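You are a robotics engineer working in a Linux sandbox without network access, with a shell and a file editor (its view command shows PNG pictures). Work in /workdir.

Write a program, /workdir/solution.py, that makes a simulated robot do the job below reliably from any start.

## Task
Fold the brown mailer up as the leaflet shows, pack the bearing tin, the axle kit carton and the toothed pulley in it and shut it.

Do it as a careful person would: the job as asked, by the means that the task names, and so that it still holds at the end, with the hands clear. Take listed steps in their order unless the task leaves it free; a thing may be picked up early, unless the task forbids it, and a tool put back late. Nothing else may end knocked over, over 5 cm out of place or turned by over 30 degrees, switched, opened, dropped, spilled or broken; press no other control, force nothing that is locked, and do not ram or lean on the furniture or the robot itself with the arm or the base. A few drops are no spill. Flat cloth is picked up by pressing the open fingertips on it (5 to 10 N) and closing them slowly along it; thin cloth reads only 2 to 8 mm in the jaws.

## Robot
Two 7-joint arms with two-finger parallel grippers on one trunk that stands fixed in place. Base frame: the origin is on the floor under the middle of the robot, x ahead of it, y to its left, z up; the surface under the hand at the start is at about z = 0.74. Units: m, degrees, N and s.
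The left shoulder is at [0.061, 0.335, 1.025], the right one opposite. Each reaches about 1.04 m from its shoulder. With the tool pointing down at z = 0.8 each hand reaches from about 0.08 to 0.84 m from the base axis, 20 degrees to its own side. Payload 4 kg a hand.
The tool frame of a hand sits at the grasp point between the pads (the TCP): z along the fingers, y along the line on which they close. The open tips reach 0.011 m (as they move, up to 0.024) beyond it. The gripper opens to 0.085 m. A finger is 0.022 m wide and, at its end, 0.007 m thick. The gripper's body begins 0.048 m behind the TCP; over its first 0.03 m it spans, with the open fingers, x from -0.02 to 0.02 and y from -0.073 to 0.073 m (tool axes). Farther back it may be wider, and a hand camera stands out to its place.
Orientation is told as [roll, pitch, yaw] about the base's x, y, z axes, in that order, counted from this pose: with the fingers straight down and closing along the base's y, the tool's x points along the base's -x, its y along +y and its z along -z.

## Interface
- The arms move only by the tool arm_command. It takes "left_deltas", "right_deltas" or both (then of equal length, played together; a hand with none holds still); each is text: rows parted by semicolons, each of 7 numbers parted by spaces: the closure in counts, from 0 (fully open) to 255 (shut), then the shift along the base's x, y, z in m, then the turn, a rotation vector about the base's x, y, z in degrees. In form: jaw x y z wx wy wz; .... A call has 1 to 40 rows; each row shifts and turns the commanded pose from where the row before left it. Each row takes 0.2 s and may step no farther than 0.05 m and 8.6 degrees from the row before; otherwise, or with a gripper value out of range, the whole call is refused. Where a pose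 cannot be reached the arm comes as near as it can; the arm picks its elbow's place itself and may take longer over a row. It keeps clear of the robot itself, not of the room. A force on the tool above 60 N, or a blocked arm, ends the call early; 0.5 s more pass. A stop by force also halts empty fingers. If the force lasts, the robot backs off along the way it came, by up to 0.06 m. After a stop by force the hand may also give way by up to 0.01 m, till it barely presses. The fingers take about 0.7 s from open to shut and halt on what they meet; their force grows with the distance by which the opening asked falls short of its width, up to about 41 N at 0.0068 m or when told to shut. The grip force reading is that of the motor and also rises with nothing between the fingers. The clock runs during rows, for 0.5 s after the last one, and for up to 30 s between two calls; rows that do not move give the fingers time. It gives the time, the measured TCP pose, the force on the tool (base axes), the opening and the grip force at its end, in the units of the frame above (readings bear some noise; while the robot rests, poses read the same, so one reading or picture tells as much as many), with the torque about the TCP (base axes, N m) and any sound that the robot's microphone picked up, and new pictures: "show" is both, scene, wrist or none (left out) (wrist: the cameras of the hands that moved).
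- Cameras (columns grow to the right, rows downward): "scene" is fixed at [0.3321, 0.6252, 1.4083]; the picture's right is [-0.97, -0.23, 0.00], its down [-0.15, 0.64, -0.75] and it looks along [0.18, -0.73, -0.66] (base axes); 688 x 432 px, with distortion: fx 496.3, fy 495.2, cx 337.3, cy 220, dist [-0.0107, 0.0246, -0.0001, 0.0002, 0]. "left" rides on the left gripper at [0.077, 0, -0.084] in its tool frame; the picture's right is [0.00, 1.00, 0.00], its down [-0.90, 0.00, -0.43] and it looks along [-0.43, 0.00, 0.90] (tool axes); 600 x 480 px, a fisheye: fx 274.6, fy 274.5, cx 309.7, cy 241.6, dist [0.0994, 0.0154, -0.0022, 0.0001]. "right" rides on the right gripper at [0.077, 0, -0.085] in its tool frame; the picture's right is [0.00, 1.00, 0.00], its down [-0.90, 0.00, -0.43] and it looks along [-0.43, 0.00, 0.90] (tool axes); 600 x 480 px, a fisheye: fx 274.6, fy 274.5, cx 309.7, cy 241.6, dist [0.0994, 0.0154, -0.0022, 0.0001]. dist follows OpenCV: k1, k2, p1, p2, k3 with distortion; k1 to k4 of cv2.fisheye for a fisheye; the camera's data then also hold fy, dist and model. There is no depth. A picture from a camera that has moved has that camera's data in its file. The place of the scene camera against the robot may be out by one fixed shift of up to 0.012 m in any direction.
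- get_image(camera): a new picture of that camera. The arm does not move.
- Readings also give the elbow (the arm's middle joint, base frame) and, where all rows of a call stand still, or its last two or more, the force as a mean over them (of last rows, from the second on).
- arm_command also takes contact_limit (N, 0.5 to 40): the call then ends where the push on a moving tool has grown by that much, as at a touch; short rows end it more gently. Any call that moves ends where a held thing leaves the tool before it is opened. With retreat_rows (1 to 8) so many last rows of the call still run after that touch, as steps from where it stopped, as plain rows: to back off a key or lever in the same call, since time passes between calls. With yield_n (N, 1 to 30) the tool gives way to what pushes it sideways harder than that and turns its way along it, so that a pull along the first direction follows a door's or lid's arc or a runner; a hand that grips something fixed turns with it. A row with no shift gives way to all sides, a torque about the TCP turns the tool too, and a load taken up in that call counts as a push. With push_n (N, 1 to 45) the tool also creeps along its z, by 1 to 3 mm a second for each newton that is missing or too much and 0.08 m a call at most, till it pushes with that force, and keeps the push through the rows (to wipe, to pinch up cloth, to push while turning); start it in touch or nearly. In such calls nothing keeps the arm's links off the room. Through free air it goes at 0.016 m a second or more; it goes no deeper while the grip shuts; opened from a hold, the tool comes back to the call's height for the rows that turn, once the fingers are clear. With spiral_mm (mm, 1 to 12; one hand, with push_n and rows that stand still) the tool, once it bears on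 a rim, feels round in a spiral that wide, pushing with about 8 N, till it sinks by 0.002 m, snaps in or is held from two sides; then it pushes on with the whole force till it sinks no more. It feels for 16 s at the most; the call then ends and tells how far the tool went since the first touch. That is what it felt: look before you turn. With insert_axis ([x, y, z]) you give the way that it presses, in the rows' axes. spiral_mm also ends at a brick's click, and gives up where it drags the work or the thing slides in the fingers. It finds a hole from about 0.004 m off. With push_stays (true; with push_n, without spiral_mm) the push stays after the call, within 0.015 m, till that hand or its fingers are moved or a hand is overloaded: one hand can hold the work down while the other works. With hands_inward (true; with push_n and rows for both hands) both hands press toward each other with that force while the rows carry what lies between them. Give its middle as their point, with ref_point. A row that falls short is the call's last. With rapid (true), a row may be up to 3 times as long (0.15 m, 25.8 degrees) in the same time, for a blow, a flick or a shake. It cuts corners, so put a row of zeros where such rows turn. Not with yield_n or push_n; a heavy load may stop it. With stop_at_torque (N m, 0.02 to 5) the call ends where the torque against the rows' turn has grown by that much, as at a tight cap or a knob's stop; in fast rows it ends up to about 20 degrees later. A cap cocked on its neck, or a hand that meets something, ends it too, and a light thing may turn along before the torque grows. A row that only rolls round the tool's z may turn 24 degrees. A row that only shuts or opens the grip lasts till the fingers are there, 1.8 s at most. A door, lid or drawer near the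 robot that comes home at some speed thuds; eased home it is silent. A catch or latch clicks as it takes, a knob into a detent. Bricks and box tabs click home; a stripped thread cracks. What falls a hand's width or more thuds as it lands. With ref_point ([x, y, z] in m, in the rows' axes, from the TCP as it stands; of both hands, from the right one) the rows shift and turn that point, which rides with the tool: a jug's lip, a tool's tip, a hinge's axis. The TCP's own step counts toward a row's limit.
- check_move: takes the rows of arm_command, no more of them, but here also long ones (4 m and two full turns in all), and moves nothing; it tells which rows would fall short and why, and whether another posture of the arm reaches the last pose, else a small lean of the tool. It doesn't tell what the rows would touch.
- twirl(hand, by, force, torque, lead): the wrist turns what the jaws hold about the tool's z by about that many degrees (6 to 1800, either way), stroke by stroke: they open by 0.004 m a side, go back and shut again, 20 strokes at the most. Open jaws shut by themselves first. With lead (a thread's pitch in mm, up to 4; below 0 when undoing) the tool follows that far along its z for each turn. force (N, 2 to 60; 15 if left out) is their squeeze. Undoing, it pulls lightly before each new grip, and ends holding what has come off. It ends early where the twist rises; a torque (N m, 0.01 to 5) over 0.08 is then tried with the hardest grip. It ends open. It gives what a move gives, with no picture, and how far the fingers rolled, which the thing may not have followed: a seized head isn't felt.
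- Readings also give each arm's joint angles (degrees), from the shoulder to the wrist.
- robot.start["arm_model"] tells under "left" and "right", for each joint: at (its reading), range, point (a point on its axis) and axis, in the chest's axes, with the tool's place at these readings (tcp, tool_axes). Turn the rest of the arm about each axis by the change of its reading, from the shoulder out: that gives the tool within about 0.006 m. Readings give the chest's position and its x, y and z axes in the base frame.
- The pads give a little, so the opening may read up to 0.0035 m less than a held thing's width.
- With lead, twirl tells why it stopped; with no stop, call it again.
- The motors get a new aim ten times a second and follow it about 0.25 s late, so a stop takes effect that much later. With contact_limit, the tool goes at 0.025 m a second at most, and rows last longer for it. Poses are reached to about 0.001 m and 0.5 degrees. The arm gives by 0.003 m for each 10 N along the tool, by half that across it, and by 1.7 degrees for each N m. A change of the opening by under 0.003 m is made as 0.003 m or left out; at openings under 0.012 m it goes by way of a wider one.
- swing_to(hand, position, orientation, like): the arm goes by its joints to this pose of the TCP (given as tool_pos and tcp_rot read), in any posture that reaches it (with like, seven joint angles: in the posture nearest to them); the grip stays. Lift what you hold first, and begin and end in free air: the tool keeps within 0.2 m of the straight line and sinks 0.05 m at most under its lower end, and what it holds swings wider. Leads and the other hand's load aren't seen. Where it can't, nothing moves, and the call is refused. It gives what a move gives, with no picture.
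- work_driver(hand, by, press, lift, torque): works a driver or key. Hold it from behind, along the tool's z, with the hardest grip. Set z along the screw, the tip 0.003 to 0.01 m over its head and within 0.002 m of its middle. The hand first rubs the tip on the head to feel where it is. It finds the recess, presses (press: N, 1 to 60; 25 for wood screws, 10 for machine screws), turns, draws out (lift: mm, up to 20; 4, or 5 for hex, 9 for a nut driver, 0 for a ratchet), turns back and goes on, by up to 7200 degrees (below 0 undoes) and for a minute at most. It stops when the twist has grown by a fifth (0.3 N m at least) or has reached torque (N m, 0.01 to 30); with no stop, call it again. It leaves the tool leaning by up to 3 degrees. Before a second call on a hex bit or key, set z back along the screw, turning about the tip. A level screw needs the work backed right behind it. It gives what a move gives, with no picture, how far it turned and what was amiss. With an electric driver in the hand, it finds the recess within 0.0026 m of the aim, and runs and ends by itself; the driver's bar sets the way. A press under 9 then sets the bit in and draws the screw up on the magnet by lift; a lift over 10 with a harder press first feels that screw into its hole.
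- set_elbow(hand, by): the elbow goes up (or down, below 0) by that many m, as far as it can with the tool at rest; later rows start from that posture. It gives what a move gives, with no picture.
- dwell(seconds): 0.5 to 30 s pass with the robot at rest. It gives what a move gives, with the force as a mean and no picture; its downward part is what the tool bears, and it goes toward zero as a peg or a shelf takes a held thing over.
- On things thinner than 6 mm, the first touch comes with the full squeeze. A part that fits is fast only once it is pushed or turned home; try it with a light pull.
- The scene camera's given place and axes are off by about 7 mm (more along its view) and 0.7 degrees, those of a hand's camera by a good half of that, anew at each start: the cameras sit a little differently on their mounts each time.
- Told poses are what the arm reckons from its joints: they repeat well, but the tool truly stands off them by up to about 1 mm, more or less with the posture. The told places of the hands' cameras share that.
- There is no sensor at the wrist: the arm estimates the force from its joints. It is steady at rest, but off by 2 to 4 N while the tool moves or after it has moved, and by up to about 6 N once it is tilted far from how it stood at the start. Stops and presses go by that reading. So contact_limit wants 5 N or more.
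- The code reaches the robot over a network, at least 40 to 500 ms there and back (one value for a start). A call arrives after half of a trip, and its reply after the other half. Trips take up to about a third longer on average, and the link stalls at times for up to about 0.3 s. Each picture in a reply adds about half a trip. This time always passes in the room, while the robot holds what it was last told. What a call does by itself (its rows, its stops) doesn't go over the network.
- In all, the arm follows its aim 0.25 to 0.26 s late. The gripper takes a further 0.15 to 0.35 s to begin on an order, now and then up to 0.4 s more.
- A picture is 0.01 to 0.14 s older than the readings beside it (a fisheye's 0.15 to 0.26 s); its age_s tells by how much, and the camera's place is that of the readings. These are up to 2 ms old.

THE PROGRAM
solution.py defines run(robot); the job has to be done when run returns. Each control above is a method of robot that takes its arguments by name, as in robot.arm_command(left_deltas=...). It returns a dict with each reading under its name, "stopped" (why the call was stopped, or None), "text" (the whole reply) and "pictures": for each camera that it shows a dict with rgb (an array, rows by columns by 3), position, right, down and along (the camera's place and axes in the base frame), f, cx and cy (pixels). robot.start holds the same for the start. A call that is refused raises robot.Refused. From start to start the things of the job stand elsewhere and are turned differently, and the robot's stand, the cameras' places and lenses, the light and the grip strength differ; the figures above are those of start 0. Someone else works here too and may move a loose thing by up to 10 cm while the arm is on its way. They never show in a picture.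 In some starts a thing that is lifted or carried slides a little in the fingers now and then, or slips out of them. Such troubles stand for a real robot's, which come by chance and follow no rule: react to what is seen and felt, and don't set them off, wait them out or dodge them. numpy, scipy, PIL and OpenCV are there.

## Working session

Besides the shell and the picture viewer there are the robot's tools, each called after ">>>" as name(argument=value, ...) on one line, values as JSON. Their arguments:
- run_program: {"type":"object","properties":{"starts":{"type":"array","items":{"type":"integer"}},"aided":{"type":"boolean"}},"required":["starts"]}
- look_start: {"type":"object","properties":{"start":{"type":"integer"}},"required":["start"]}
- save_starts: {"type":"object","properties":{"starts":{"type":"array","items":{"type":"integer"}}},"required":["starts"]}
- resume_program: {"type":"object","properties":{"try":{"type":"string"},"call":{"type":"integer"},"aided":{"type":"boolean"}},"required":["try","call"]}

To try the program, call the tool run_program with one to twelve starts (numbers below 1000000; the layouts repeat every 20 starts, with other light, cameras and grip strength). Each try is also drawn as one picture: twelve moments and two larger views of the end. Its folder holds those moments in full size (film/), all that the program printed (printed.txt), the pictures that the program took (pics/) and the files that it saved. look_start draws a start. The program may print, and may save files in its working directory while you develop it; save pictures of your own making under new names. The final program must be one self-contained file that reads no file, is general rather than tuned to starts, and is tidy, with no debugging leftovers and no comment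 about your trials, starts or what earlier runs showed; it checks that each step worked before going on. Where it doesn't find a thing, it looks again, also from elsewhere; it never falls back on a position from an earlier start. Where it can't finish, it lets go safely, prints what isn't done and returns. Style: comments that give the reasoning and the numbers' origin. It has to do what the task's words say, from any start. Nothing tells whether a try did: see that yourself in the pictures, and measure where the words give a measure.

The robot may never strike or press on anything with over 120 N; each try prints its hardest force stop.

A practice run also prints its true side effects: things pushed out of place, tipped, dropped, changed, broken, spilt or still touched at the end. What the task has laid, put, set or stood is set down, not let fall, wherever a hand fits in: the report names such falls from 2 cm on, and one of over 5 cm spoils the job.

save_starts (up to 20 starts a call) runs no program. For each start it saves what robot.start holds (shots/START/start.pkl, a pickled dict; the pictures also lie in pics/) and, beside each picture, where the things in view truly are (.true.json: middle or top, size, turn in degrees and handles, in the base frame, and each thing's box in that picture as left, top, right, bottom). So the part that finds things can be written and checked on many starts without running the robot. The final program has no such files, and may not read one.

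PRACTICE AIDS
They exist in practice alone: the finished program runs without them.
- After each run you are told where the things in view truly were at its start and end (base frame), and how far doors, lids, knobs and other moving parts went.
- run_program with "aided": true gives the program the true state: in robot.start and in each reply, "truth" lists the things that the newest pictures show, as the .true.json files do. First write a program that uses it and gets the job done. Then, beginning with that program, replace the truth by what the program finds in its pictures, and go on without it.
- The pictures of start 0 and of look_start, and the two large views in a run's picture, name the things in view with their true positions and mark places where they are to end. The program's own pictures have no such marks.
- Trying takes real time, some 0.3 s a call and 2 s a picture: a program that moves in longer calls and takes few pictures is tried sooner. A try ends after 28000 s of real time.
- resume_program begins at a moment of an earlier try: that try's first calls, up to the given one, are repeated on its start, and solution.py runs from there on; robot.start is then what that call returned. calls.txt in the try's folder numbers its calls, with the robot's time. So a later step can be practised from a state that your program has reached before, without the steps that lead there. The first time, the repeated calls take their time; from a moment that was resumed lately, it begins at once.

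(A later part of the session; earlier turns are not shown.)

```bash
cd /workdir; ls -R runs/002_start10; cat runs/002_start10/calls.txt; head -c 1500 runs/002_start10/printed.txt; cd runs/002_start10/pics; python3 -c "
import cv2,glob,numpy as np
f=sorted(glob.glob('*left.png')); print(f)
cv2.imwrite('/workdir/dev/v/a.png',np.hstack([cv2.resize(cv2.imread(x),None,fx=1.6,fy=1.6,interpolation=cv2.INTER_CUBIC) for x in (f[1],f[-1])]))
"
```

```text
runs/002_start10:
calls.txt
film
film.png
pics
printed.txt
solution.py

runs/002_start10/film:
00_0s.png
01_0s.png
02_0s.png
03_7s.png
04_7s.png
05_7s.png
06_7s.png
07_7s.png
08_7s.png
09_8s.png
10_8s.png
11_8s.png

runs/002_start10/pics:
000_left.json
000_left.png
000_right.json
000_right.png
000_scene.json
000_scene.png
002_left.json
002_left.png
004_left.json
004_left.png
005_left.json
005_left.png
005_scene.json
005_scene.png
1 2.3 s swing_to
2 2.6 s get_image
3 4.3 s swing_to
4 4.6 s get_image
5 6.9 s arm_command
dict_keys(['stopped', 'text', 'time_s', 'left_tool_pos', 'left_tcp_rot', 'left_wrist_force', 'left_ft_torque', 'left_finger_gap', 'left_grasp_force', 'left_joint angles', 'left_elbow', 'right_tool_pos', 'right_tcp_rot', 'right_wrist_force', 'right_ft_torque', 'right_finger_gap', 'right_grasp_force', 'right_joint angles', 'right_elbow', 'chest position', 'chest axes', 'truth', 'pictures', 'arm_model'])
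['Refused', 'start']
{'name': 'brown mailer', 'centre': [0.463, 0.014, 0.741], 'size': [0.176, 0.113, 0.003], 'yaw': -86.0, 'tilt': 0, 'foot_top_z': [0.74, 0.743]}
{'name': 'bearing tin', 'centre': [0.413, 0.363, 0.748], 'size': [0.049, 0.049, 0.016], 'yaw': -91.0, 'tilt': 0, 'foot_top_z': [0.74, 0.756]}
{'name': 'brown mailer inside', 'top': [0.467, 0.015, 0.743], 'size': [0.132, 0.086], 'yaw': -86.0}
{'name': 'axle kit carton', 'centre': [0.435, -0.304, 0.748], 'size': [0.084, 0.034, 0.016], 'yaw': -79.0, 'tilt': 0, 'foot_top_z': [0.74, 0.756]}
{'name': 'toothed pulley', 'centre': [0.547, -0.26, 0.748], 'size': [0.051, 0.051, 0.016], 'yaw': -85.0, 'tilt': 0, 'foot_top_z': [0.74, 0.756]}
{'name': 'brown mailer right inner wall', 'centre': [0.477, -0.183, 0.741], 'handles': [[0.479, -0.21, 0.741]], 'moves': 'turns', 'axis': [-1.0, -0.07, 0.0], 'pivot': [0.475, -0.149, 0.741], 'now': 0.0, 'shut_open': [90.0, 0.0]}
{'name': 'brown mailer right wall top', 'centre': [0.474, -0.146, 0.741], 'moves': 'turns', 'axis': [-1.0, -0.07, 0.0], 'pivot': [0.474, -0.143, 0.741], 'now': 0.0, 'sh['000_left.png', '002_left.png', '004_left.png', '005_left.png']
```

View /workdir/dev/v/a.png

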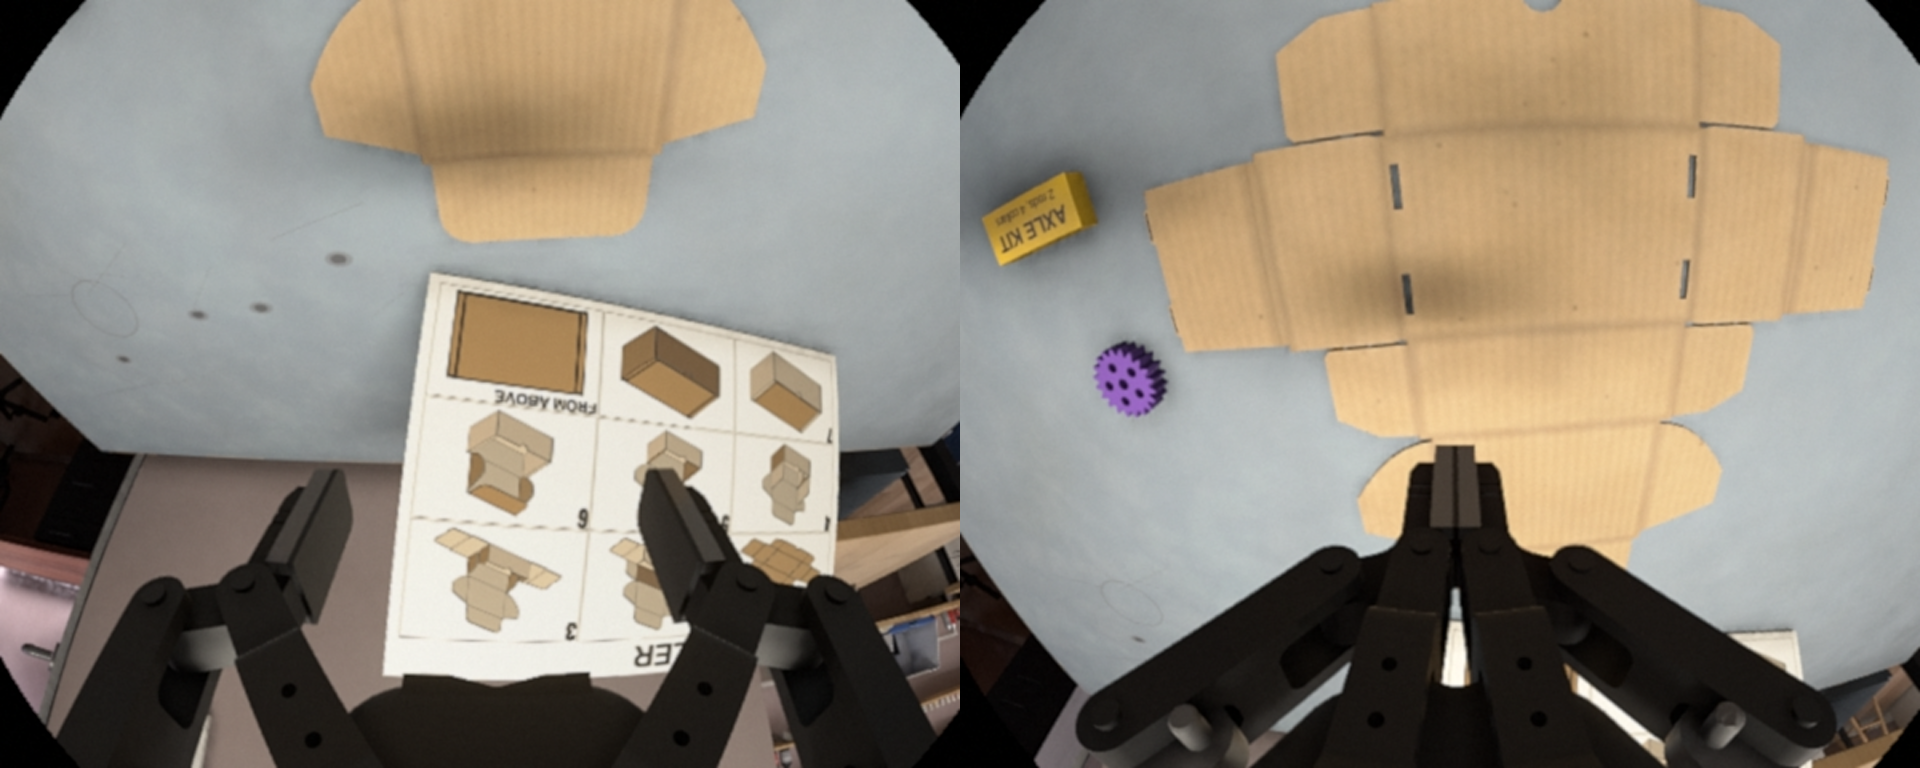

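```bash
cd /workdir; cat > solution.py <<'E'
import numpy as np
def run(robot):
    for pos,ori in [([0.70,0.0,1.12],[0,-50,0]),([0.76,0.07,1.06],[0,-50,0]),([0.76,-0.08,1.06],[0,-50,0]),([0.72,-0.0,0.98],[0,-50,0])]:
        try:
            r=robot.swing_to(hand='left',position=pos,orientation=ori)
            r=robot.get_image(camera='left')
        except robot.Refused as e:
            print('refused',e)
E
```

```text
(no output)
```

>>> run_program(starts=[10])

```text
start 10: the program ran to its end; ended at 11 s after 8 calls; force stops 0; side effects: none; picture: runs/003_start10/film.png
truly, at the start (base frame, m): brown mailer middle [0.463, 0.014, 0.741], turned -86.0 degrees; bearing tin middle [0.413, 0.363, 0.748], turned -91.0 degrees; brown mailer inside top [0.467, 0.015, 0.743], turned -86.0 degrees; axle kit carton middle [0.435, -0.304, 0.748], turned -79.0 degrees; toothed pulley middle [0.547, -0.26, 0.748], turned -85.0 degrees; brown mailer right inner wall middle [0.477, -0.183, 0.741], turned to 0.0 degrees (shut 90.0, open 0.0); brown mailer right wall top middle [0.474, -0.146, 0.741], turned to 0.0 degrees (shut 90.0, open 0.0); brown mailer left inner wall middle [0.448, 0.212, 0.741], turned to 0.0 degrees (shut 90.0, open 0.0); brown mailer right outer wall middle [0.472, -0.108, 0.741], turned to -0.0 degrees (shut 90.0, open 0.0); brown mailer left wall top middle [0.451, 0.175, 0.741], turned to 0.0 degrees (shut 90.0, open 0.0); brown mailer left outer wall middle [0.454, 0.137, 0.741], turned to -0.0 degrees (shut 90.0, open 0.0); brown mailer left back ear middle [0.544, 0.131, 0.741], turned to 0.0 degrees (shut 90.0, open 0.0); brown mailer right front ear middle [0.381, -0.102, 0.741], turned to -0.0 degrees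 (shut 90.0, open 0.0); brown mailer right back ear middle [0.56, -0.089, 0.741], turned to 0.0 degrees (shut 90.0, open 0.0); brown mailer left lid wing middle [0.635, 0.13, 0.741], turned to 0.0 degrees (shut 90.0, open 0.0); brown mailer left front ear middle [0.365, 0.117, 0.741], turned to -0.0 degrees (shut 90.0, open 0.0)
truly, at the end (base frame, m): brown mailer middle [0.463, 0.014, 0.741], turned -86.0 degrees; bearing tin middle [0.413, 0.363, 0.748], turned -91.0 degrees; brown mailer inside top [0.467, 0.015, 0.743], turned -86.0 degrees; axle kit carton middle [0.435, -0.304, 0.748], turned -79.0 degrees; toothed pulley middle [0.547, -0.26, 0.748], turned -85.0 degrees; brown mailer tuck flap middle [0.728, 0.034, 0.741], turned to -0.0 degrees (shut 90.0, open 0.0); brown mailer lid middle [0.643, 0.028, 0.741], turned to -0.0 degrees (shut 90.0, open 0.0); brown mailer right lid wing middle [0.65, -0.075, 0.741], turned to 0.0 degrees (shut 90.0, open 0.0); brown mailer right inner wall middle [0.477, -0.183, 0.741], turned to 0.0 degrees (shut 90.0, open 0.0); brown mailer right wall top middle [0.474, -0.146, 0.741], turned to 0.0 degrees (shut 90.0, open 0.0); brown mailer left lid wing middle [0.635, 0.13, 0.741], turned to 0.0 degrees (shut 90.0, open 0.0); mailer leaflet middle [0.927, 0.137, 0.873], turned -102.0 degrees; brown mailer back wall middle [0.554, 0.021, 0.741], turned to -0.0 degrees (shut 90.0, open 0.0); brown mailer right outer wall middle [0.472, -0.108, 0.741], turned to -0.0 degrees (shut 90.0, open 0.0); brown mailer right back ear middle [0.56, -0.089, 0.741], turned to 0.0 degrees (shut 90.0, open 0.0); brown mailer right front ear middle [0.381, -0.102, 0.741], turned to -0.0 degrees (shut 90.0, open 0.0)
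truly, parts that move: brown mailer right inner wall turns from 90 (shut) to 0 (open) degrees: 0 at the start, 0 to 0 on the way, 0 at the end; brown mailer right wall top turns from 90 (shut) to 0 (open) degrees: 0 at the start, 0 to 0 on the way, 0 at the end; brown mailer left inner wall turns from 90 (shut) to 0 (open) degrees: 0 at the start, 0 to 0 on the way, 0 at the end; brown mailer right outer wall turns from 90 (shut) to 0 (open) degrees: -0 at the start, -0 to -0 on the way, -0 at the end; brown mailer left wall top turns from 90 (shut) to 0 (open) degrees: 0 at the start, 0 to 0 on the way, 0 at the end; brown mailer left outer wall turns from 90 (shut) to 0 (open) degrees: -0 at the start, -0 to -0 on the way, -0 at the end; brown mailer left back ear turns from 90 (shut) to 0 (open) degrees: 0 at the start, 0 to 0 on the way, 0 at the end; brown mailer right front ear turns from 90 (shut) to 0 (open) degrees: -0 at the start, -0 to -0 on the way, -0 at the end
```

```bash
cd /workdir; cat > dev/leaf.py <<'E'
import cv2,glob,numpy as np,json
f=sorted(glob.glob('runs/003_start10/pics/*left.png'))[1:]
ims=[]
for x in f:
    im=cv2.imread(x)[::-1,::-1]
    ims.append(cv2.resize(im[130:,60:540],None,fx=2,fy=2,interpolation=cv2.INTER_CUBIC))
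cv2.imwrite('dev/v/a.png',np.vstack([np.hstack(ims[:2]),np.hstack(ims[2:4])]))
E
python3 dev/leaf.py
```

```text
(no output)
```

View /workdir/dev/v/a.png

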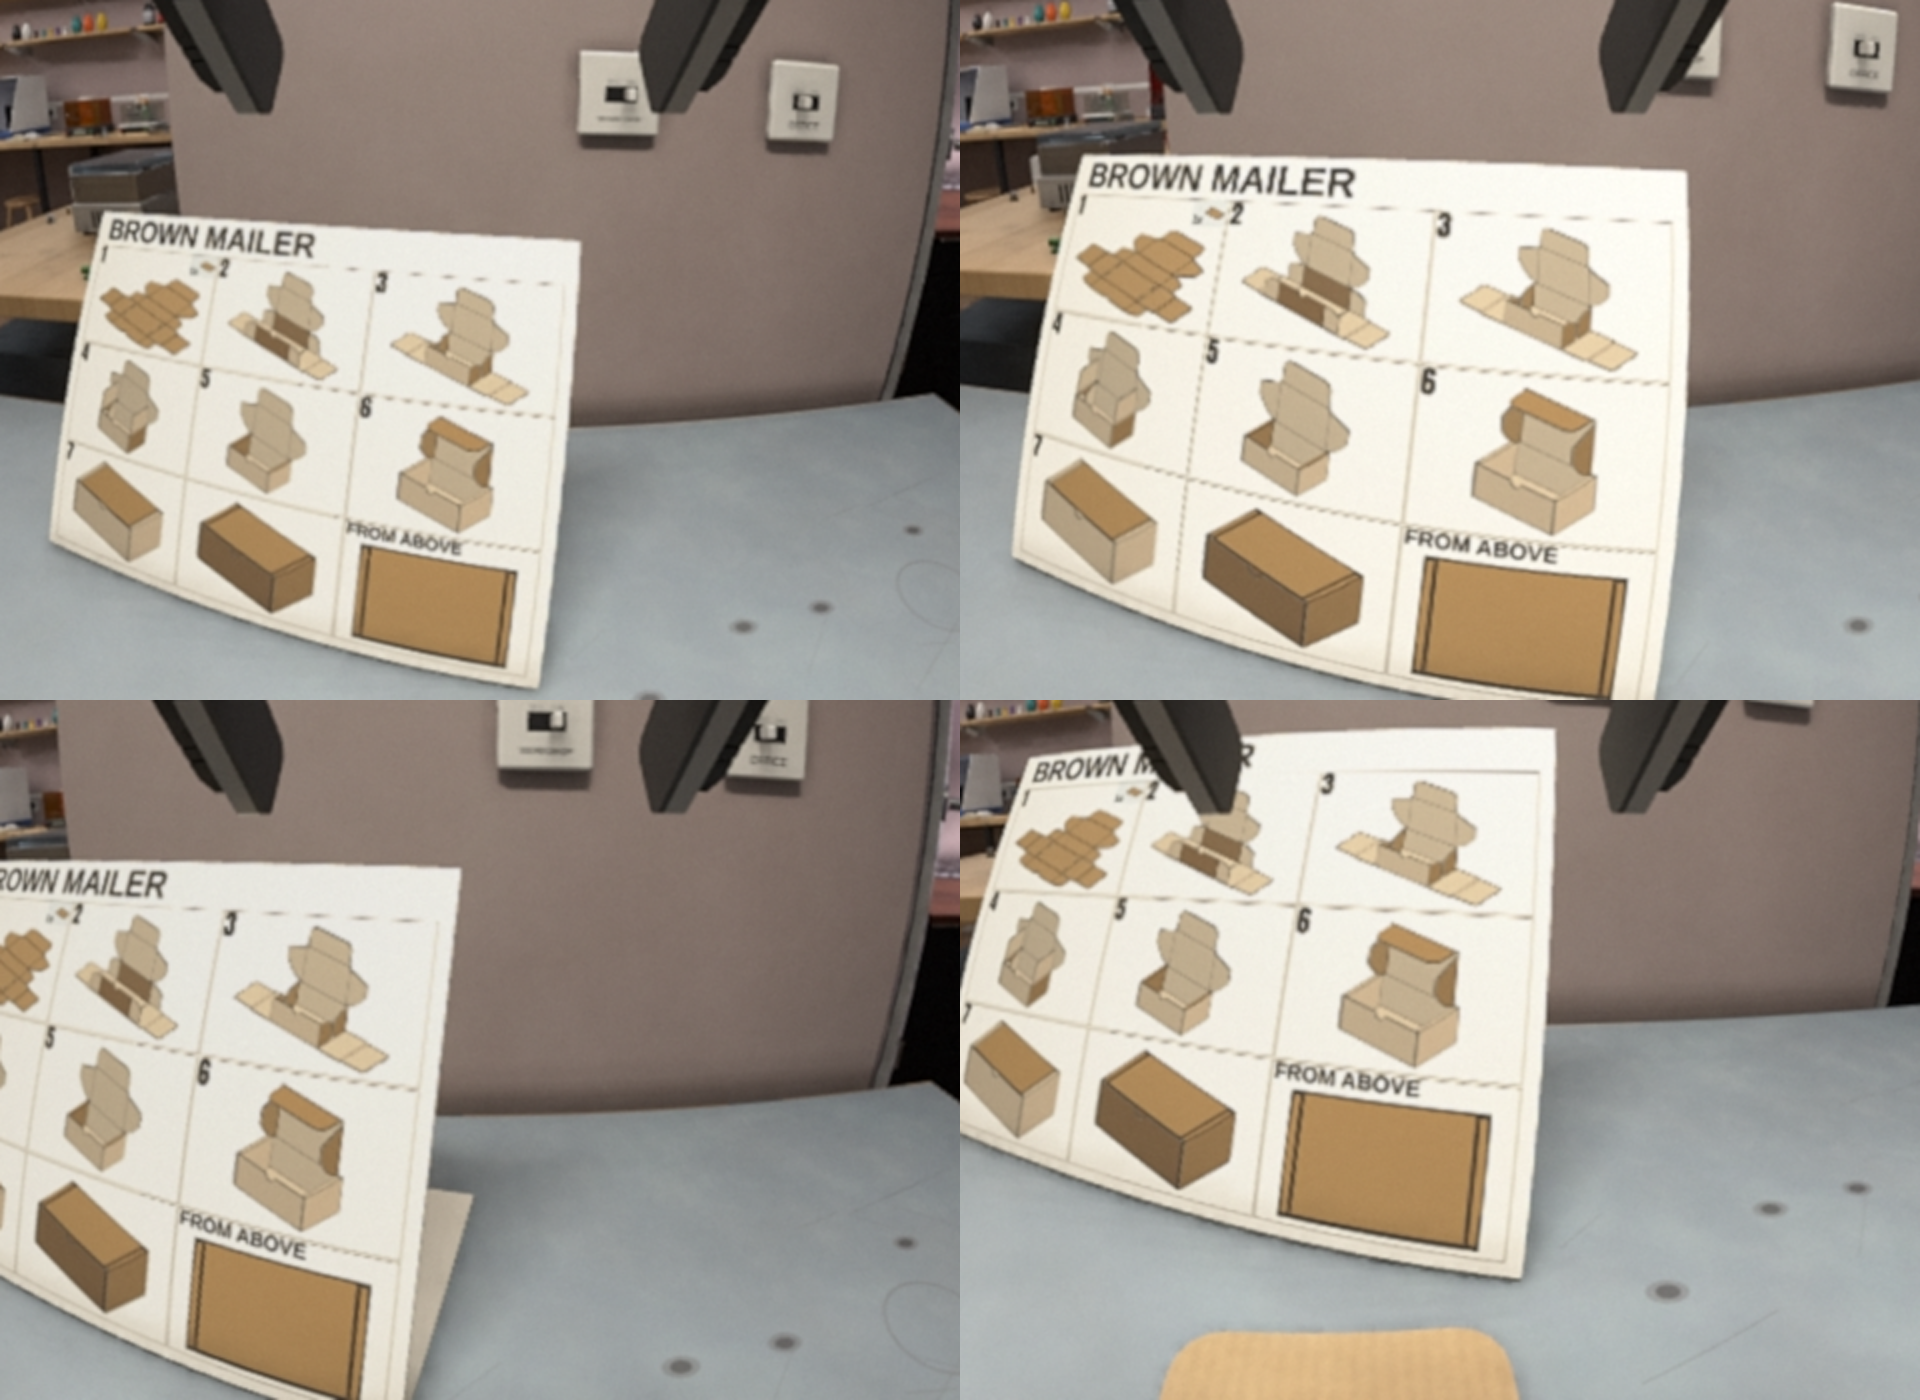

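```bash
cd /workdir; pip list 2>/dev/null | head -30
cat > dev/lib0.py <<'E'
import numpy as np
from scipy.spatial.transform import Rotation as Rot
np.set_printoptions(precision=4,suppress=True,linewidth=200)
R0=np.diag([-1.,1,-1])
HANDS=('left','right')
def rpy2R(r): return Rot.from_euler('xyz',r,degrees=True).as_matrix()@R0
def R2rpy(R): return Rot.from_matrix(R@R0).as_euler('xyz',degrees=True)
def rot(ax,deg):
    ax=np.array(ax,float); return Rot.from_rotvec(ax/np.linalg.norm(ax)*np.radians(deg)).as_matrix()
class Rig:
    def __init__(s,robot):
        s.robot=robot; s.last=robot.start; s.cmd={}; s.jaw={}
        for h in HANDS:
            s.sync(h); s.jaw[h]=int(np.clip(round(255*(1-s.last[h+'_finger_gap']/0.085)),0,255))
        s.T={}
        s.upd(robot.start)
    def upd(s,r):
        for t in r.get('truth',[]) or []: s.T[t['name'].replace('brown mailer ','')]=t
    def pose(s,h): return np.array(s.last[h+'_tool_pos']),rpy2R(s.last[h+'_tcp_rot'])
    def sync(s,h): s.cmd[h]=s.pose(h)
    def play(s,rows,**kw):
        n=max(len(v) for v in rows.values())
        for a in range(0,n,40):
            args={}
            for h,v in rows.items():
                out=[]
                for i in range(a,min(n,a+40)):
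                    p,R,j=v[min(i,len(v)-1)]
                    p0,Rp=s.cmd[h]
                    d=p-p0; w=np.degrees(Rot.from_matrix(R@Rp.T).as_rotvec())
                    out.append('%d %.5f %.5f %.5f %.3f %.3f %.3f'%(j,*d,*w))
                    s.cmd[h]=(p,R); s.jaw[h]=j
                args[h+'_deltas']=';'.join(out)
            k=dict(kw)
            if a+40<n: k.pop('show',None)
            s.last=s.robot.arm_command(**args,**k); s.upd(s.last)
            if s.last['stopped']:
                print('  stopped:',s.last['stopped'])
                for h in rows: s.sync(h)
                break
        return s.last
    def path(s,h,wps,step=0.03,ang=7.0):
        p0,Rp=s.cmd[h]; j0=s.jaw[h]; out=[]
        for w in wps:
            p,R=np.array(w[0],float),w[1]; j=w[2] if len(w)>2 and w[2] is not None else j0
            st=w[3] if len(w)>3 else step
            rv=Rot.from_matrix(R@Rp.T).as_rotvec()
            n=int(max(1,np.ceil(np.linalg.norm(p-p0)/st-1e-6),np.ceil(np.degrees(np.linalg.norm(rv))/ang)))
            for i in range(1,n+1): out.append((p0+(p-p0)*i/n,Rot.from_rotvec(rv*i/n).as_matrix()@Rp,j))
            p0,Rp,j0=p,R,j
        return out
    def go(s,step=0.03,left=None,right=None,**kw):
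        rows={h:s.path(h,w,step) for h,w in (('left',left),('right',right)) if w}
        return s.play(rows,**kw)
    def rep(s,tag=''):
        o=tag+' t=%.1f'%s.last['time_s']
        for h in HANDS:
            p,R=s.pose(h); e=(p-s.cmd[h][0])*1000; ea=np.degrees(Rot.from_matrix(R@s.cmd[h][1].T).magnitude())
            o+=' | %s e=[%.1f %.1f %.1f] %.1fd F=%s g=%.4f'%(h[0],*e,ea,s.last[h+'_wrist_force'],s.last[h+'_finger_gap'])
        print(o)
    def angles(s,tag='',cams=('scene',)):
        seen={}
        for c in cams:
            r=s.robot.get_image(camera=c); s.upd(r)
            for t in r.get('truth',[]): seen[t['name'].replace('brown mailer ','')]=t
        ab=lambda k:''.join(w[0] for w in k.split()).upper() if ' ' in k else k
        m=seen.get('brown mailer')
        print(tag,' '.join('%s=%.0f'%(ab(k),t['now']) for k,t in sorted(seen.items()) if 'now' in t and abs(t['now'])>0.6), '| M',(m['centre'],m['yaw'],m['tilt']) if m else None)
        return seen
E
cat > dev/e1.py <<'E'
TIP=0.024
def run(robot):
    g=Rig(robot)
    m=g.T['brown mailer']; C=np.array(m['centre'][:2]+[0.74]); M=rot([0,0,1],m['yaw'])
    def W(u,v,w): return C+M@np.array([u,v,w])
    Rm=M@rot([0,0,1],90)@R0   # camera to the front (-v), closing along u
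    U,V,Z=M.T
    RL=rot(V,-25)@Rm
    def tcp(tip,R): return tip-R[:,2]*TIP
    RR=rot(V,0)@Rm
    g.go(left=[(tcp(W(-0.06,0.03,0.06),RL),RL,255)],right=[(tcp(W(0.06,-0.14,0.15),RR),RR,255)],step=0.04); g.rep('above')
    r=g.go(left=[(tcp(W(-0.06,0.03,0.012),RL),RL)]); g.rep('near')
    r=g.go(left=[(tcp(W(-0.06,0.03,-0.005),RL),RL)],contact_limit=6,step=0.003); g.rep('touch'); print(r['text']); print(g.pose('left')[0]+RL[:,2]*TIP)
    p=g.cmd['left'][0]
    for i in range(3):
        p=p-[0,0,0.001]
        g.go(left=[(p,RL)]); g.rep('press')
    g.go(right=[(tcp(W(0.04,-0.145,0.01),RR),RR)]); g.rep('r near')
    r=g.go(right=[(tcp(W(0.04,-0.145,-0.005),RR),RR)],contact_limit=6,step=0.002); g.rep('r touch'); print(g.pose('right')[0]+RR[:,2]*TIP)
    p=g.cmd['right'][0]
    for i in range(5):
        p=p+[0,0,0.0005]
        g.go(right=[(p,RR)]); g.rep('up'); print(g.pose('right')[0]+RR[:,2]*TIP)
    g.angles('a',('scene','right','left'))
E
cat dev/lib0.py dev/e1.py > solution.py
```

```text
(no output)
```

>>> run_program(starts=[10], aided=true)

```text
start 10: the program ran to its end; ended at 18 s after 16 calls; force stops 0; side effects: spares mailer is still touched; picture: runs/004_start10/film.png
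truly, at the start (base frame, m): brown mailer middle [0.463, 0.014, 0.741], turned -86.0 degrees; bearing tin middle [0.413, 0.363, 0.748], turned -91.0 degrees; brown mailer inside top [0.467, 0.015, 0.743], turned -86.0 degrees; axle kit carton middle [0.435, -0.304, 0.748], turned -79.0 degrees; toothed pulley middle [0.547, -0.26, 0.748], turned -85.0 degrees; brown mailer right inner wall middle [0.477, -0.183, 0.741], turned to 0.0 degrees (shut 90.0, open 0.0); brown mailer right wall top middle [0.474, -0.146, 0.741], turned to 0.0 degrees (shut 90.0, open 0.0); brown mailer left inner wall middle [0.448, 0.212, 0.741], turned to 0.0 degrees (shut 90.0, open 0.0); brown mailer right outer wall middle [0.472, -0.108, 0.741], turned to -0.0 degrees (shut 90.0, open 0.0); brown mailer left wall top middle [0.451, 0.175, 0.741], turned to 0.0 degrees (shut 90.0, open 0.0); brown mailer left outer wall middle [0.454, 0.137, 0.741], turned to -0.0 degrees (shut 90.0, open 0.0); brown mailer left back ear middle [0.544, 0.131, 0.741], turned to 0.0 degrees (shut 90.0, open 0.0); brown mailer right front ear middle [0.381, -0.102, 0.741], turned to -0.0 degrees (shut 90.0, open 0.0); brown mailer right back ear middle [0.56, -0.089, 0.741], turned to 0.0 degrees (shut 90.0, open 0.0); brown mailer left lid wing middle [0.635, 0.13, 0.741], turned to 0.0 degrees (shut 90.0, open 0.0); brown mailer left front ear middle [0.365, 0.117, 0.741], turned to -0.0 degrees (shut 90.0, open 0.0)
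truly, at the end (base frame, m): brown mailer middle [0.463, 0.014, 0.741], turned -86.0 degrees; bearing tin middle [0.413, 0.363, 0.748], turned -91.0 degrees; brown mailer inside top [0.467, 0.015, 0.743], turned -86.0 degrees; axle kit carton middle [0.435, -0.304, 0.748], turned -79.0 degrees; toothed pulley middle [0.547, -0.26, 0.748], turned -85.0 degrees; brown mailer left outer wall middle [0.454, 0.137, 0.742], turned to 0.0 degrees (shut 90.0, open 0.0); brown mailer front wall middle [0.372, 0.008, 0.742], turned to -0.0 degrees (shut 90.0, open 0.0); brown mailer left back ear middle [0.544, 0.131, 0.742], turned to 0.0 degrees (shut 90.0, open 0.0); brown mailer right front ear middle [0.381, -0.102, 0.742], turned to -0.0 degrees (shut 90.0, open 0.0); brown mailer back wall middle [0.554, 0.021, 0.741], turned to 0.0 degrees (shut 90.0, open 0.0); brown mailer left wall top middle [0.451, 0.175, 0.742], turned to -0.0 degrees (shut 90.0, open 0.0); brown mailer left front ear middle [0.365, 0.117, 0.742], turned to 0.0 degrees (shut 90.0, open 0.0); brown mailer left inner wall middle [0.448, 0.212, 0.742], turned to -0.0 degrees (shut 90.0, open 0.0); brown mailer left lid wing middle [0.635, 0.13, 0.742], turned to 0.0 degrees (shut 90.0, open 0.0); brown mailer lid middle [0.643, 0.028, 0.742], turned to -0.0 degrees (shut 90.0, open 0.0); brown mailer right outer wall middle [0.472, -0.108, 0.742], turned to -0.0 degrees (shut 90.0, open 0.0)
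truly, parts that move: brown mailer right inner wall turns from 90 (shut) to 0 (open) degrees: 0 at the start, 0 to 0 on the way, 0 at the end; brown mailer right wall top turns from 90 (shut) to 0 (open) degrees: 0 at the start, 0 to 0 on the way, 0 at the end; brown mailer left inner wall turns from 90 (shut) to 0 (open) degrees: 0 at the start, 0 to 0 on the way, -0 at the end; brown mailer right outer wall turns from 90 (shut) to 0 (open) degrees: -0 at the start, -0 to -0 on the way, -0 at the end; brown mailer left wall top turns from 90 (shut) to 0 (open) degrees: 0 at the start, 0 to 0 on the way, -0 at the end; brown mailer left outer wall turns from 90 (shut) to 0 (open) degrees: -0 at the start, -0 to -0 on the way, 0 at the end; brown mailer left back ear turns from 90 (shut) to 0 (open) degrees: 0 at the start, 0 to 0 on the way, 0 at the end; brown mailer right front ear turns from 90 (shut) to 0 (open) degrees: -0 at the start, -0 to -0 on the way, -0 at the end
t_tool_pos: [0.4882, 0.0863, 0.7662]
left_tcp_rot: [-25.0, 0.2, 4.0]
left_wrist_force: [-0.5, 1.1, 2.8]
left_ft_torque: [0.05, -0.25, 0.04]
left_finger_gap: 0.0
left_grasp_force: 20.1
left_joint angles: [-9.8, 51.8, -38.1, 108.0, 15.7, 19.5, 147.4]
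left_elbow: [0.3821, 0.3919, 1.2881]
right_tool_pos: [0.327, -0.056, 0.9139]
right_tcp_rot: [0.0, 0.2, 3.9]
right_wrist_force: [1.4, -0.8, -0.7]
right_ft_torque: [0.0, 0.08, -0.07]
right_finger_gap: 0.0
right_grasp_force: 20.6
right_joint angles: [8.7, 28.6, -51.8, 108.4, 26.7, 56.2, 111.4]
right_elbow: [0.256, -0.3082, 1.3969]
left joints allow a turn about the tool's z of: [70.0, -360.0]
chest position: [-0.0, -0.0, 1.0248]
chest axes: [[1.0, 0.0, 0.0], [0.0, 1.0, 0.0], [0.0, 0.0, 1.0]]
stopped in row 6 (left hand): the force on the tool changed by as much as was asked; the commanded pose now lies on the row's line, as far along as the tool got
[0.4889 0.0762 0.7444]
press t=6.3 | l e=[0.0 0.0 0.9] 0.2d F=[-0.7, 0.8, 3.9] g=0.0000 | r e=[-0.5 -0.4 -0.1] 0.2d F=[1.3, -0.8, -0.7] g=0.0000
press t=7.2 | l e=[0.0 0.0 1.6] 0.2d F=[-1.2, 1.3, 6.3] g=0.0000 | r e=[-0.5 -0.4 -0.1] 0.2d F=[1.3, -0.8, -0.7] g=0.0000
press t=8.2 | l e=[0.0 -0.2 2.3] 0.1d F=[-1.5, 1.6, 8.1] g=0.0000 | r e=[-0.6 -0.4 0.0] 0.2d F=[1.3, -0.8, -0.7] g=0.0000
r near t=9.9 | l e=[0.0 -0.2 2.3] 0.1d F=[-1.5, 1.5, 8.0] g=0.0000 | r e=[-0.9 -0.2 -0.6] 0.4d F=[0.0, -0.9, -2.2] g=0.0000
  stopped: stopped in row 7 (right hand): the force on the tool changed by as much as was asked; the commanded pose now lies on the row's line, as far along as the tool got
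r touch t=12.1 | l e=[0.0 -0.2 2.8] 0.2d F=[-0.5, 0.9, 2.8] g=0.0000 | r e=[0.0 0.0 0.0] 0.0d F=[0.7, -0.3, -0.7] g=0.0000
[ 0.321  -0.0368  0.74  ]
up t=13.1 | l e=[0.0 -0.2 3.0] 0.2d F=[-0.6, 0.8, 2.6] g=0.0000 | r e=[0.1 0.0 -0.5] 0.3d F=[0.8, -0.4, -0.8] g=0.0000
[ 0.3211 -0.0368  0.74  ]
up t=14.1 | l e=[0.0 -0.2 2.9] 0.2d F=[-0.5, 0.8, 2.5] g=0.0000 | r e=[-0.6 0.7 0.2] 0.2d F=[-0.1, 0.2, -1.2] g=0.0000
[ 0.3204 -0.0361  0.7412]
up t=15.0 | l e=[0.0 -0.2 2.9] 0.2d F=[-0.5, 0.7, 2.6] g=0.0000 | r e=[-0.6 0.6 -0.4] 0.3d F=[0.0, 0.2, -1.2] g=0.0000
[ 0.3204 -0.0362  0.7411]
up t=16.0 | l e=[0.0 -0.2 2.9] 0.2d F=[-0.5, 0.7, 2.6] g=0.0000 | r e=[0.1 0.2 0.1] 0.2d F=[0.1, 0.9, 0.0] g=0.0000
[ 0.3211 -0.0366  0.7421]
up t=16.9 | l e=[0.0 -0.2 2.9] 0.2d F=[-0.5, 0.7, 2.6] g=0.0000 | r e=[0.0 0.2 -0.5] 0.3d F=[0.1, 1.0, 0.0] g=0.0000
[ 0.321  -0.0366  0.742 ]
a  | M ([0.463, 0.014, 0.741], -86.0, 0)
```

```bash
cd /workdir; cat > dev/e1.py <<'E'
TIP=0.024
def run(robot):
    g=Rig(robot)
    m=g.T['brown mailer']; C=np.array(m['centre'][:2]+[0.74]); M=rot([0,0,1],m['yaw'])
    def W(u,v,w): return C+M@np.array([u,v,w])
    def tipm(h):
        p,R=g.pose(h); return (M.T@(p+R[:,2]*TIP-C)*1000).round(1)
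    Rm=M@rot([0,0,1],90)@R0   # camera to the front (-v), closing along u
    U,V,Z=M.T
    RL=rot(V,-25)@Rm
    def tcp(tip,R): return tip-R[:,2]*TIP
    RR=Rm
    g.go(left=[(tcp(W(-0.06,0.03,0.02),RL),RL,255)],right=[(tcp(W(0.06,-0.09,0.15),RR),RR,255),(tcp(W(0.06,-0.09,0.012),RR),RR,255)],step=0.04)
    r=g.go(right=[(tcp(W(0.06,-0.09,-0.005),RR),RR)],contact_limit=6,step=0.002); g.rep('r touch card'); print(tipm('right'))
    g.go(right=[(tcp(W(0.06,-0.09,0.012),RR),RR),(tcp(W(0.04,-0.145,0.01),RR),RR)])
    r=g.go(right=[(tcp(W(0.04,-0.145,-0.005),RR),RR)],contact_limit=6,step=0.002); g.rep('r touch'); print(tipm('right'))
    z0=tipm('right')[2]/1000
    g.go(left=[(tcp(W(-0.06,0.03,0.007),RL),RL)],right=[(tcp(W(0.04,-0.145,z0+0.0003),RR),RR)]); g.rep('near')
    p=g.cmd['left'][0]
    r=g.play({'left':[(p,RL,255)]*5},push_n=15,push_stays=True); g.rep('hold'); print(tipm('left'))
    r=g.go(right=[(tcp(W(0.04,-0.130,z0+0.0003),RR),RR)],contact_limit=5,step=0.002); g.rep('r edge'); print(tipm('right'))
    v0=tipm('right')[1]/1000
    L=0.069
    def arc(a,d): 
        a=np.radians(a); return (tcp(W(0.04,v0+d+L*(1-np.cos(a)),z0+L*np.sin(a)),RR),RR)
    g.go(right=[arc(0,0.001)]); g.rep('press');print(tipm('right'))
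    for rng in [(2,4,6,8,10),(13,16,20),(25,30),(35,40,45)]:
        g.go(right=[arc(a,0.001+0.001*a/20) for a in rng]); g.rep('arc %d'%rng[-1]); g.angles('',('scene','left'))
    p=g.cmd['right'][0]
    g.go(right=[(p-V*0.06,RR)]); g.angles('released',('scene','right'))
    robot.dwell(seconds=5); g.angles('5s',('scene','right'))
E
cat dev/lib0.py dev/e1.py > solution.py
```

```text
(no output)
```

>>> run_program(starts=[10], aided=true)

```text
start 10: the program ran to its end; ended at 33 s after 26 calls; force stops 0; side effects: spares mailer is still touched; picture: runs/005_start10/film.png
truly, at the start (base frame, m): brown mailer middle [0.463, 0.014, 0.741], turned -86.0 degrees; bearing tin middle [0.413, 0.363, 0.748], turned -91.0 degrees; brown mailer inside top [0.467, 0.015, 0.743], turned -86.0 degrees; axle kit carton middle [0.435, -0.304, 0.748], turned -79.0 degrees; toothed pulley middle [0.547, -0.26, 0.748], turned -85.0 degrees; brown mailer right inner wall middle [0.477, -0.183, 0.741], turned to 0.0 degrees (shut 90.0, open 0.0); brown mailer right wall top middle [0.474, -0.146, 0.741], turned to 0.0 degrees (shut 90.0, open 0.0); brown mailer left inner wall middle [0.448, 0.212, 0.741], turned to 0.0 degrees (shut 90.0, open 0.0); brown mailer right outer wall middle [0.472, -0.108, 0.741], turned to -0.0 degrees (shut 90.0, open 0.0); brown mailer left wall top middle [0.451, 0.175, 0.741], turned to 0.0 degrees (shut 90.0, open 0.0); brown mailer left outer wall middle [0.454, 0.137, 0.741], turned to -0.0 degrees (shut 90.0, open 0.0); brown mailer left back ear middle [0.544, 0.131, 0.741], turned to 0.0 degrees (shut 90.0, open 0.0); brown mailer right front ear middle [0.381, -0.102, 0.741], turned to -0.0 degrees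 (shut 90.0, open 0.0); brown mailer right back ear middle [0.56, -0.089, 0.741], turned to 0.0 degrees (shut 90.0, open 0.0); brown mailer left lid wing middle [0.635, 0.13, 0.741], turned to 0.0 degrees (shut 90.0, open 0.0); brown mailer left front ear middle [0.365, 0.117, 0.741], turned to -0.0 degrees (shut 90.0, open 0.0)
truly, at the end (base frame, m): brown mailer middle [0.466, 0.012, 0.741], turned -85.0 degrees; bearing tin middle [0.413, 0.363, 0.748], turned -91.0 degrees; brown mailer inside top [0.47, 0.012, 0.743], turned -85.0 degrees; axle kit carton middle [0.435, -0.304, 0.748], turned -79.0 degrees; toothed pulley middle [0.547, -0.26, 0.748], turned -85.0 degrees; brown mailer left outer wall middle [0.455, 0.134, 0.741], turned to 0.0 degrees (shut 90.0, open 0.0); brown mailer left back ear middle [0.545, 0.13, 0.742], turned to 0.0 degrees (shut 90.0, open 0.0); brown mailer back wall middle [0.557, 0.02, 0.741], turned to 0.0 degrees (shut 90.0, open 0.0); brown mailer left wall top middle [0.451, 0.172, 0.742], turned to -0.0 degrees (shut 90.0, open 0.0); brown mailer front wall middle [0.376, 0.003, 0.742], turned to 0.9 degrees (shut 90.0, open 0.0); brown mailer left front ear middle [0.367, 0.113, 0.742], turned to 0.0 degrees (shut 90.0, open 0.0); brown mailer right front ear middle [0.387, -0.106, 0.742], turned to 0.0 degrees (shut 90.0, open 0.0); brown mailer left inner wall middle [0.448, 0.209, 0.742], turned to -0.0 degrees (shut 90.0, open 0.0); brown mailer left lid wing middle [0.636, 0.131, 0.741], turned to 0.0 degrees (shut 90.0, open 0.0); brown mailer lid middle [0.646, 0.029, 0.742], turned to -0.0 degrees (shut 90.0, open 0.0); brown mailer right back ear middle [0.566, -0.089, 0.742], turned to 0.0 degrees (shut 90.0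, open 0.0)
truly, parts that move: brown mailer right inner wall turns from 90 (shut) to 0 (open) degrees: 0 at the start, 0 to 0 on the way, 0 at the end; brown mailer right wall top turns from 90 (shut) to 0 (open) degrees: 0 at the start, 0 to 0 on the way, -0 at the end; brown mailer left inner wall turns from 90 (shut) to 0 (open) degrees: 0 at the start, 0 to 0 on the way, -0 at the end; brown mailer right outer wall turns from 90 (shut) to 0 (open) degrees: -0 at the start, -0 to -0 on the way, 0 at the end; brown mailer left wall top turns from 90 (shut) to 0 (open) degrees: 0 at the start, 0 to 0 on the way, -0 at the end; brown mailer left outer wall turns from 90 (shut) to 0 (open) degrees: -0 at the start, -0 to -0 on the way, 0 at the end; brown mailer left back ear turns from 90 (shut) to 0 (open) degrees: 0 at the start, 0 to 0 on the way, 0 at the end; brown mailer right front ear turns from 90 (shut) to 0 (open) degrees: -0 at the start, -0 to -0 on the way, 0 at the end
  stopped: stopped in row 7 (right hand): the force on the tool changed by as much as was asked; the commanded pose now lies on the row's line, as far along as the tool got
r touch card t=5.2 | l e=[-0.3 -0.1 0.1] 0.2d F=[-1.3, 0.3, 0.4] g=0.0000 | r e=[0.0 0.0 0.0] 0.0d F=[0.1, 0.1, 1.3] g=0.0000
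[ 59.8 -90.1   2.8]
  stopped: stopped in row 8 (right hand): the force on the tool changed by as much as was asked; the commanded pose now lies on the row's line, as far along as the tool got
r touch t=8.8 | l e=[-0.3 -0.1 0.1] 0.2d F=[-1.3, 0.2, 0.2] g=0.0000 | r e=[0.0 0.0 0.0] 0.0d F=[-0.9, -1.1, -0.3] g=0.0000
[  39.8 -145.4   -0.1]
near t=9.8 | l e=[-0.0 -0.6 0.2] 0.3d F=[-0.5, 0.1, 1.1] g=0.0000 | r e=[-0.1 0.3 -0.3] 0.1d F=[-0.8, -1.2, -0.7] g=0.0000
hold t=11.6 | l e=[-0.0 -2.3 -3.7] 0.3d F=[-2.6, 5.4, 14.8] g=0.0000 | r e=[-0.3 0.3 -0.2] 0.1d F=[-0.8, -1.1, -1.0] g=0.0000
[-57.7  29.8   3.4]
  stopped: stopped in row 8 (right hand): the force on the tool changed by as much as was asked; the commanded pose now lies on the row's line, as far along as the tool got
r edge t=14.1 | l e=[1.3 -3.2 -3.5] 0.5d F=[-1.1, 4.3, 13.4] g=0.0000 | r e=[0.0 0.0 0.0] 0.0d F=[0.8, 0.4, -0.9] g=0.0000
[  40.7 -133.9   -0.1]
press t=15.1 | l e=[1.4 -3.2 -3.5] 0.4d F=[-1.8, 4.7, 14.0] g=0.0000 | r e=[-0.2 0.4 0.2] 0.1d F=[-1.8, -0.8, -0.2] g=0.0000
[  39.6 -133.1    0.1]
arc 10 t=16.9 | l e=[1.5 -3.4 -3.5] 0.4d F=[-1.5, 4.2, 13.7] g=0.0000 | r e=[-0.4 1.0 0.6] 0.2d F=[0.5, -0.6, -3.0] g=0.0000
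 FW=1 | M ([0.466, 0.012, 0.741], -85.0, 0)
arc 20 t=19.0 | l e=[1.6 -3.5 -3.5] 0.4d F=[-1.4, 4.4, 14.1] g=0.0000 | r e=[0.3 0.7 0.9] 0.2d F=[-0.5, -0.1, -2.2] g=0.0000
 FW=1 | M ([0.466, 0.012, 0.741], -85.0, 0)
arc 30 t=21.0 | l e=[1.6 -3.5 -3.5] 0.5d F=[-1.3, 4.1, 14.1] g=0.0000 | r e=[0.2 0.2 0.4] 0.2d F=[-0.1, -2.0, -1.1] g=0.0000
 FW=1 | M ([0.466, 0.012, 0.741], -85.0, 0)
arc 45 t=23.2 | l e=[1.6 -3.5 -3.5] 0.5d F=[-1.4, 4.2, 14.1] g=0.0000 | r e=[0.6 0.4 0.7] 0.2d F=[1.3, -0.3, -1.1] g=0.0000
 FW=1 | M ([0.466, 0.012, 0.741], -85.0, 0)
released FW=1 | M ([0.466, 0.012, 0.741], -85.0, 0)
5s FW=1 | M ([0.466, 0.012, 0.741], -85.0, 0)
```

```bash
cd /workdir; cat > dev/e1.py <<'E'
TIP=0.024
def run(robot):
    g=Rig(robot)
    m=g.T['brown mailer']; C=np.array(m['centre'][:2]+[0.74]); M=rot([0,0,1],m['yaw'])
    def W(u,v,w): return C+M@np.array([u,v,w])
    def tipm(h,t=TIP):
        p,R=g.pose(h); return (M.T@(p+R[:,2]*t-C)*1000).round(1)
    Rm=M@rot([0,0,1],90)@R0   # camera to the front (-v), closing along u
    U,V,Z=M.T
    RL=rot(U,-20)@Rm
    def tcp(tip,R,t=TIP): return tip-R[:,2]*t
    RR=Rm
    g.go(left=[(tcp(W(0,0.04,0.1),RL),RL,0),(tcp(W(0,0.04,0.012),RL,0.011),RL,0)],right=[(tcp(W(0.1,-0.145,0.15),RR),RR,255)],step=0.04)
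    p=g.cmd['left'][0]
    r=g.play({'left':[(p,RL,0)]*5},push_n=20,push_stays=True); g.rep('hold'); print(tipm('left',0.011))
    U0=0.025
    g.go(right=[(tcp(W(U0,-0.145,0.01),RR),RR)])
    r=g.go(right=[(tcp(W(U0,-0.145,-0.005),RR),RR)],contact_limit=6,step=0.002); g.rep('r touch'); print(tipm('right'))
    z0=tipm('right')[2]/1000
    r=g.go(right=[(tcp(W(U0,-0.130,z0+0.0003),RR),RR)],contact_limit=5,step=0.001); g.rep('r edge'); print(tipm('right'))
    v0=tipm('right')[1]/1000
    L=0.069
    def arc(a,d): 
        a=np.radians(a); return (tcp(W(U0,v0+d+L*(1-np.cos(a)),z0+L*np.sin(a)),RR),RR)
    g.go(right=[arc(0,0.001)]); g.rep('press');print(tipm('right'))
    for rng in [(2,4,6,8,10),(13,16,20),(25,30),(35,40,45)]:
        g.go(right=[arc(a,0.001+0.001*a/20) for a in rng]); g.rep('arc %d'%rng[-1]); g.angles('',('scene','left'))
    p=g.cmd['right'][0]
    g.go(right=[(p-V*0.06,RR)]); g.angles('released',('scene','right'))
    robot.dwell(seconds=5); g.angles('5s',('scene','right'))
E
cat dev/lib0.py dev/e1.py > solution.py
```

```text
(no output)
```

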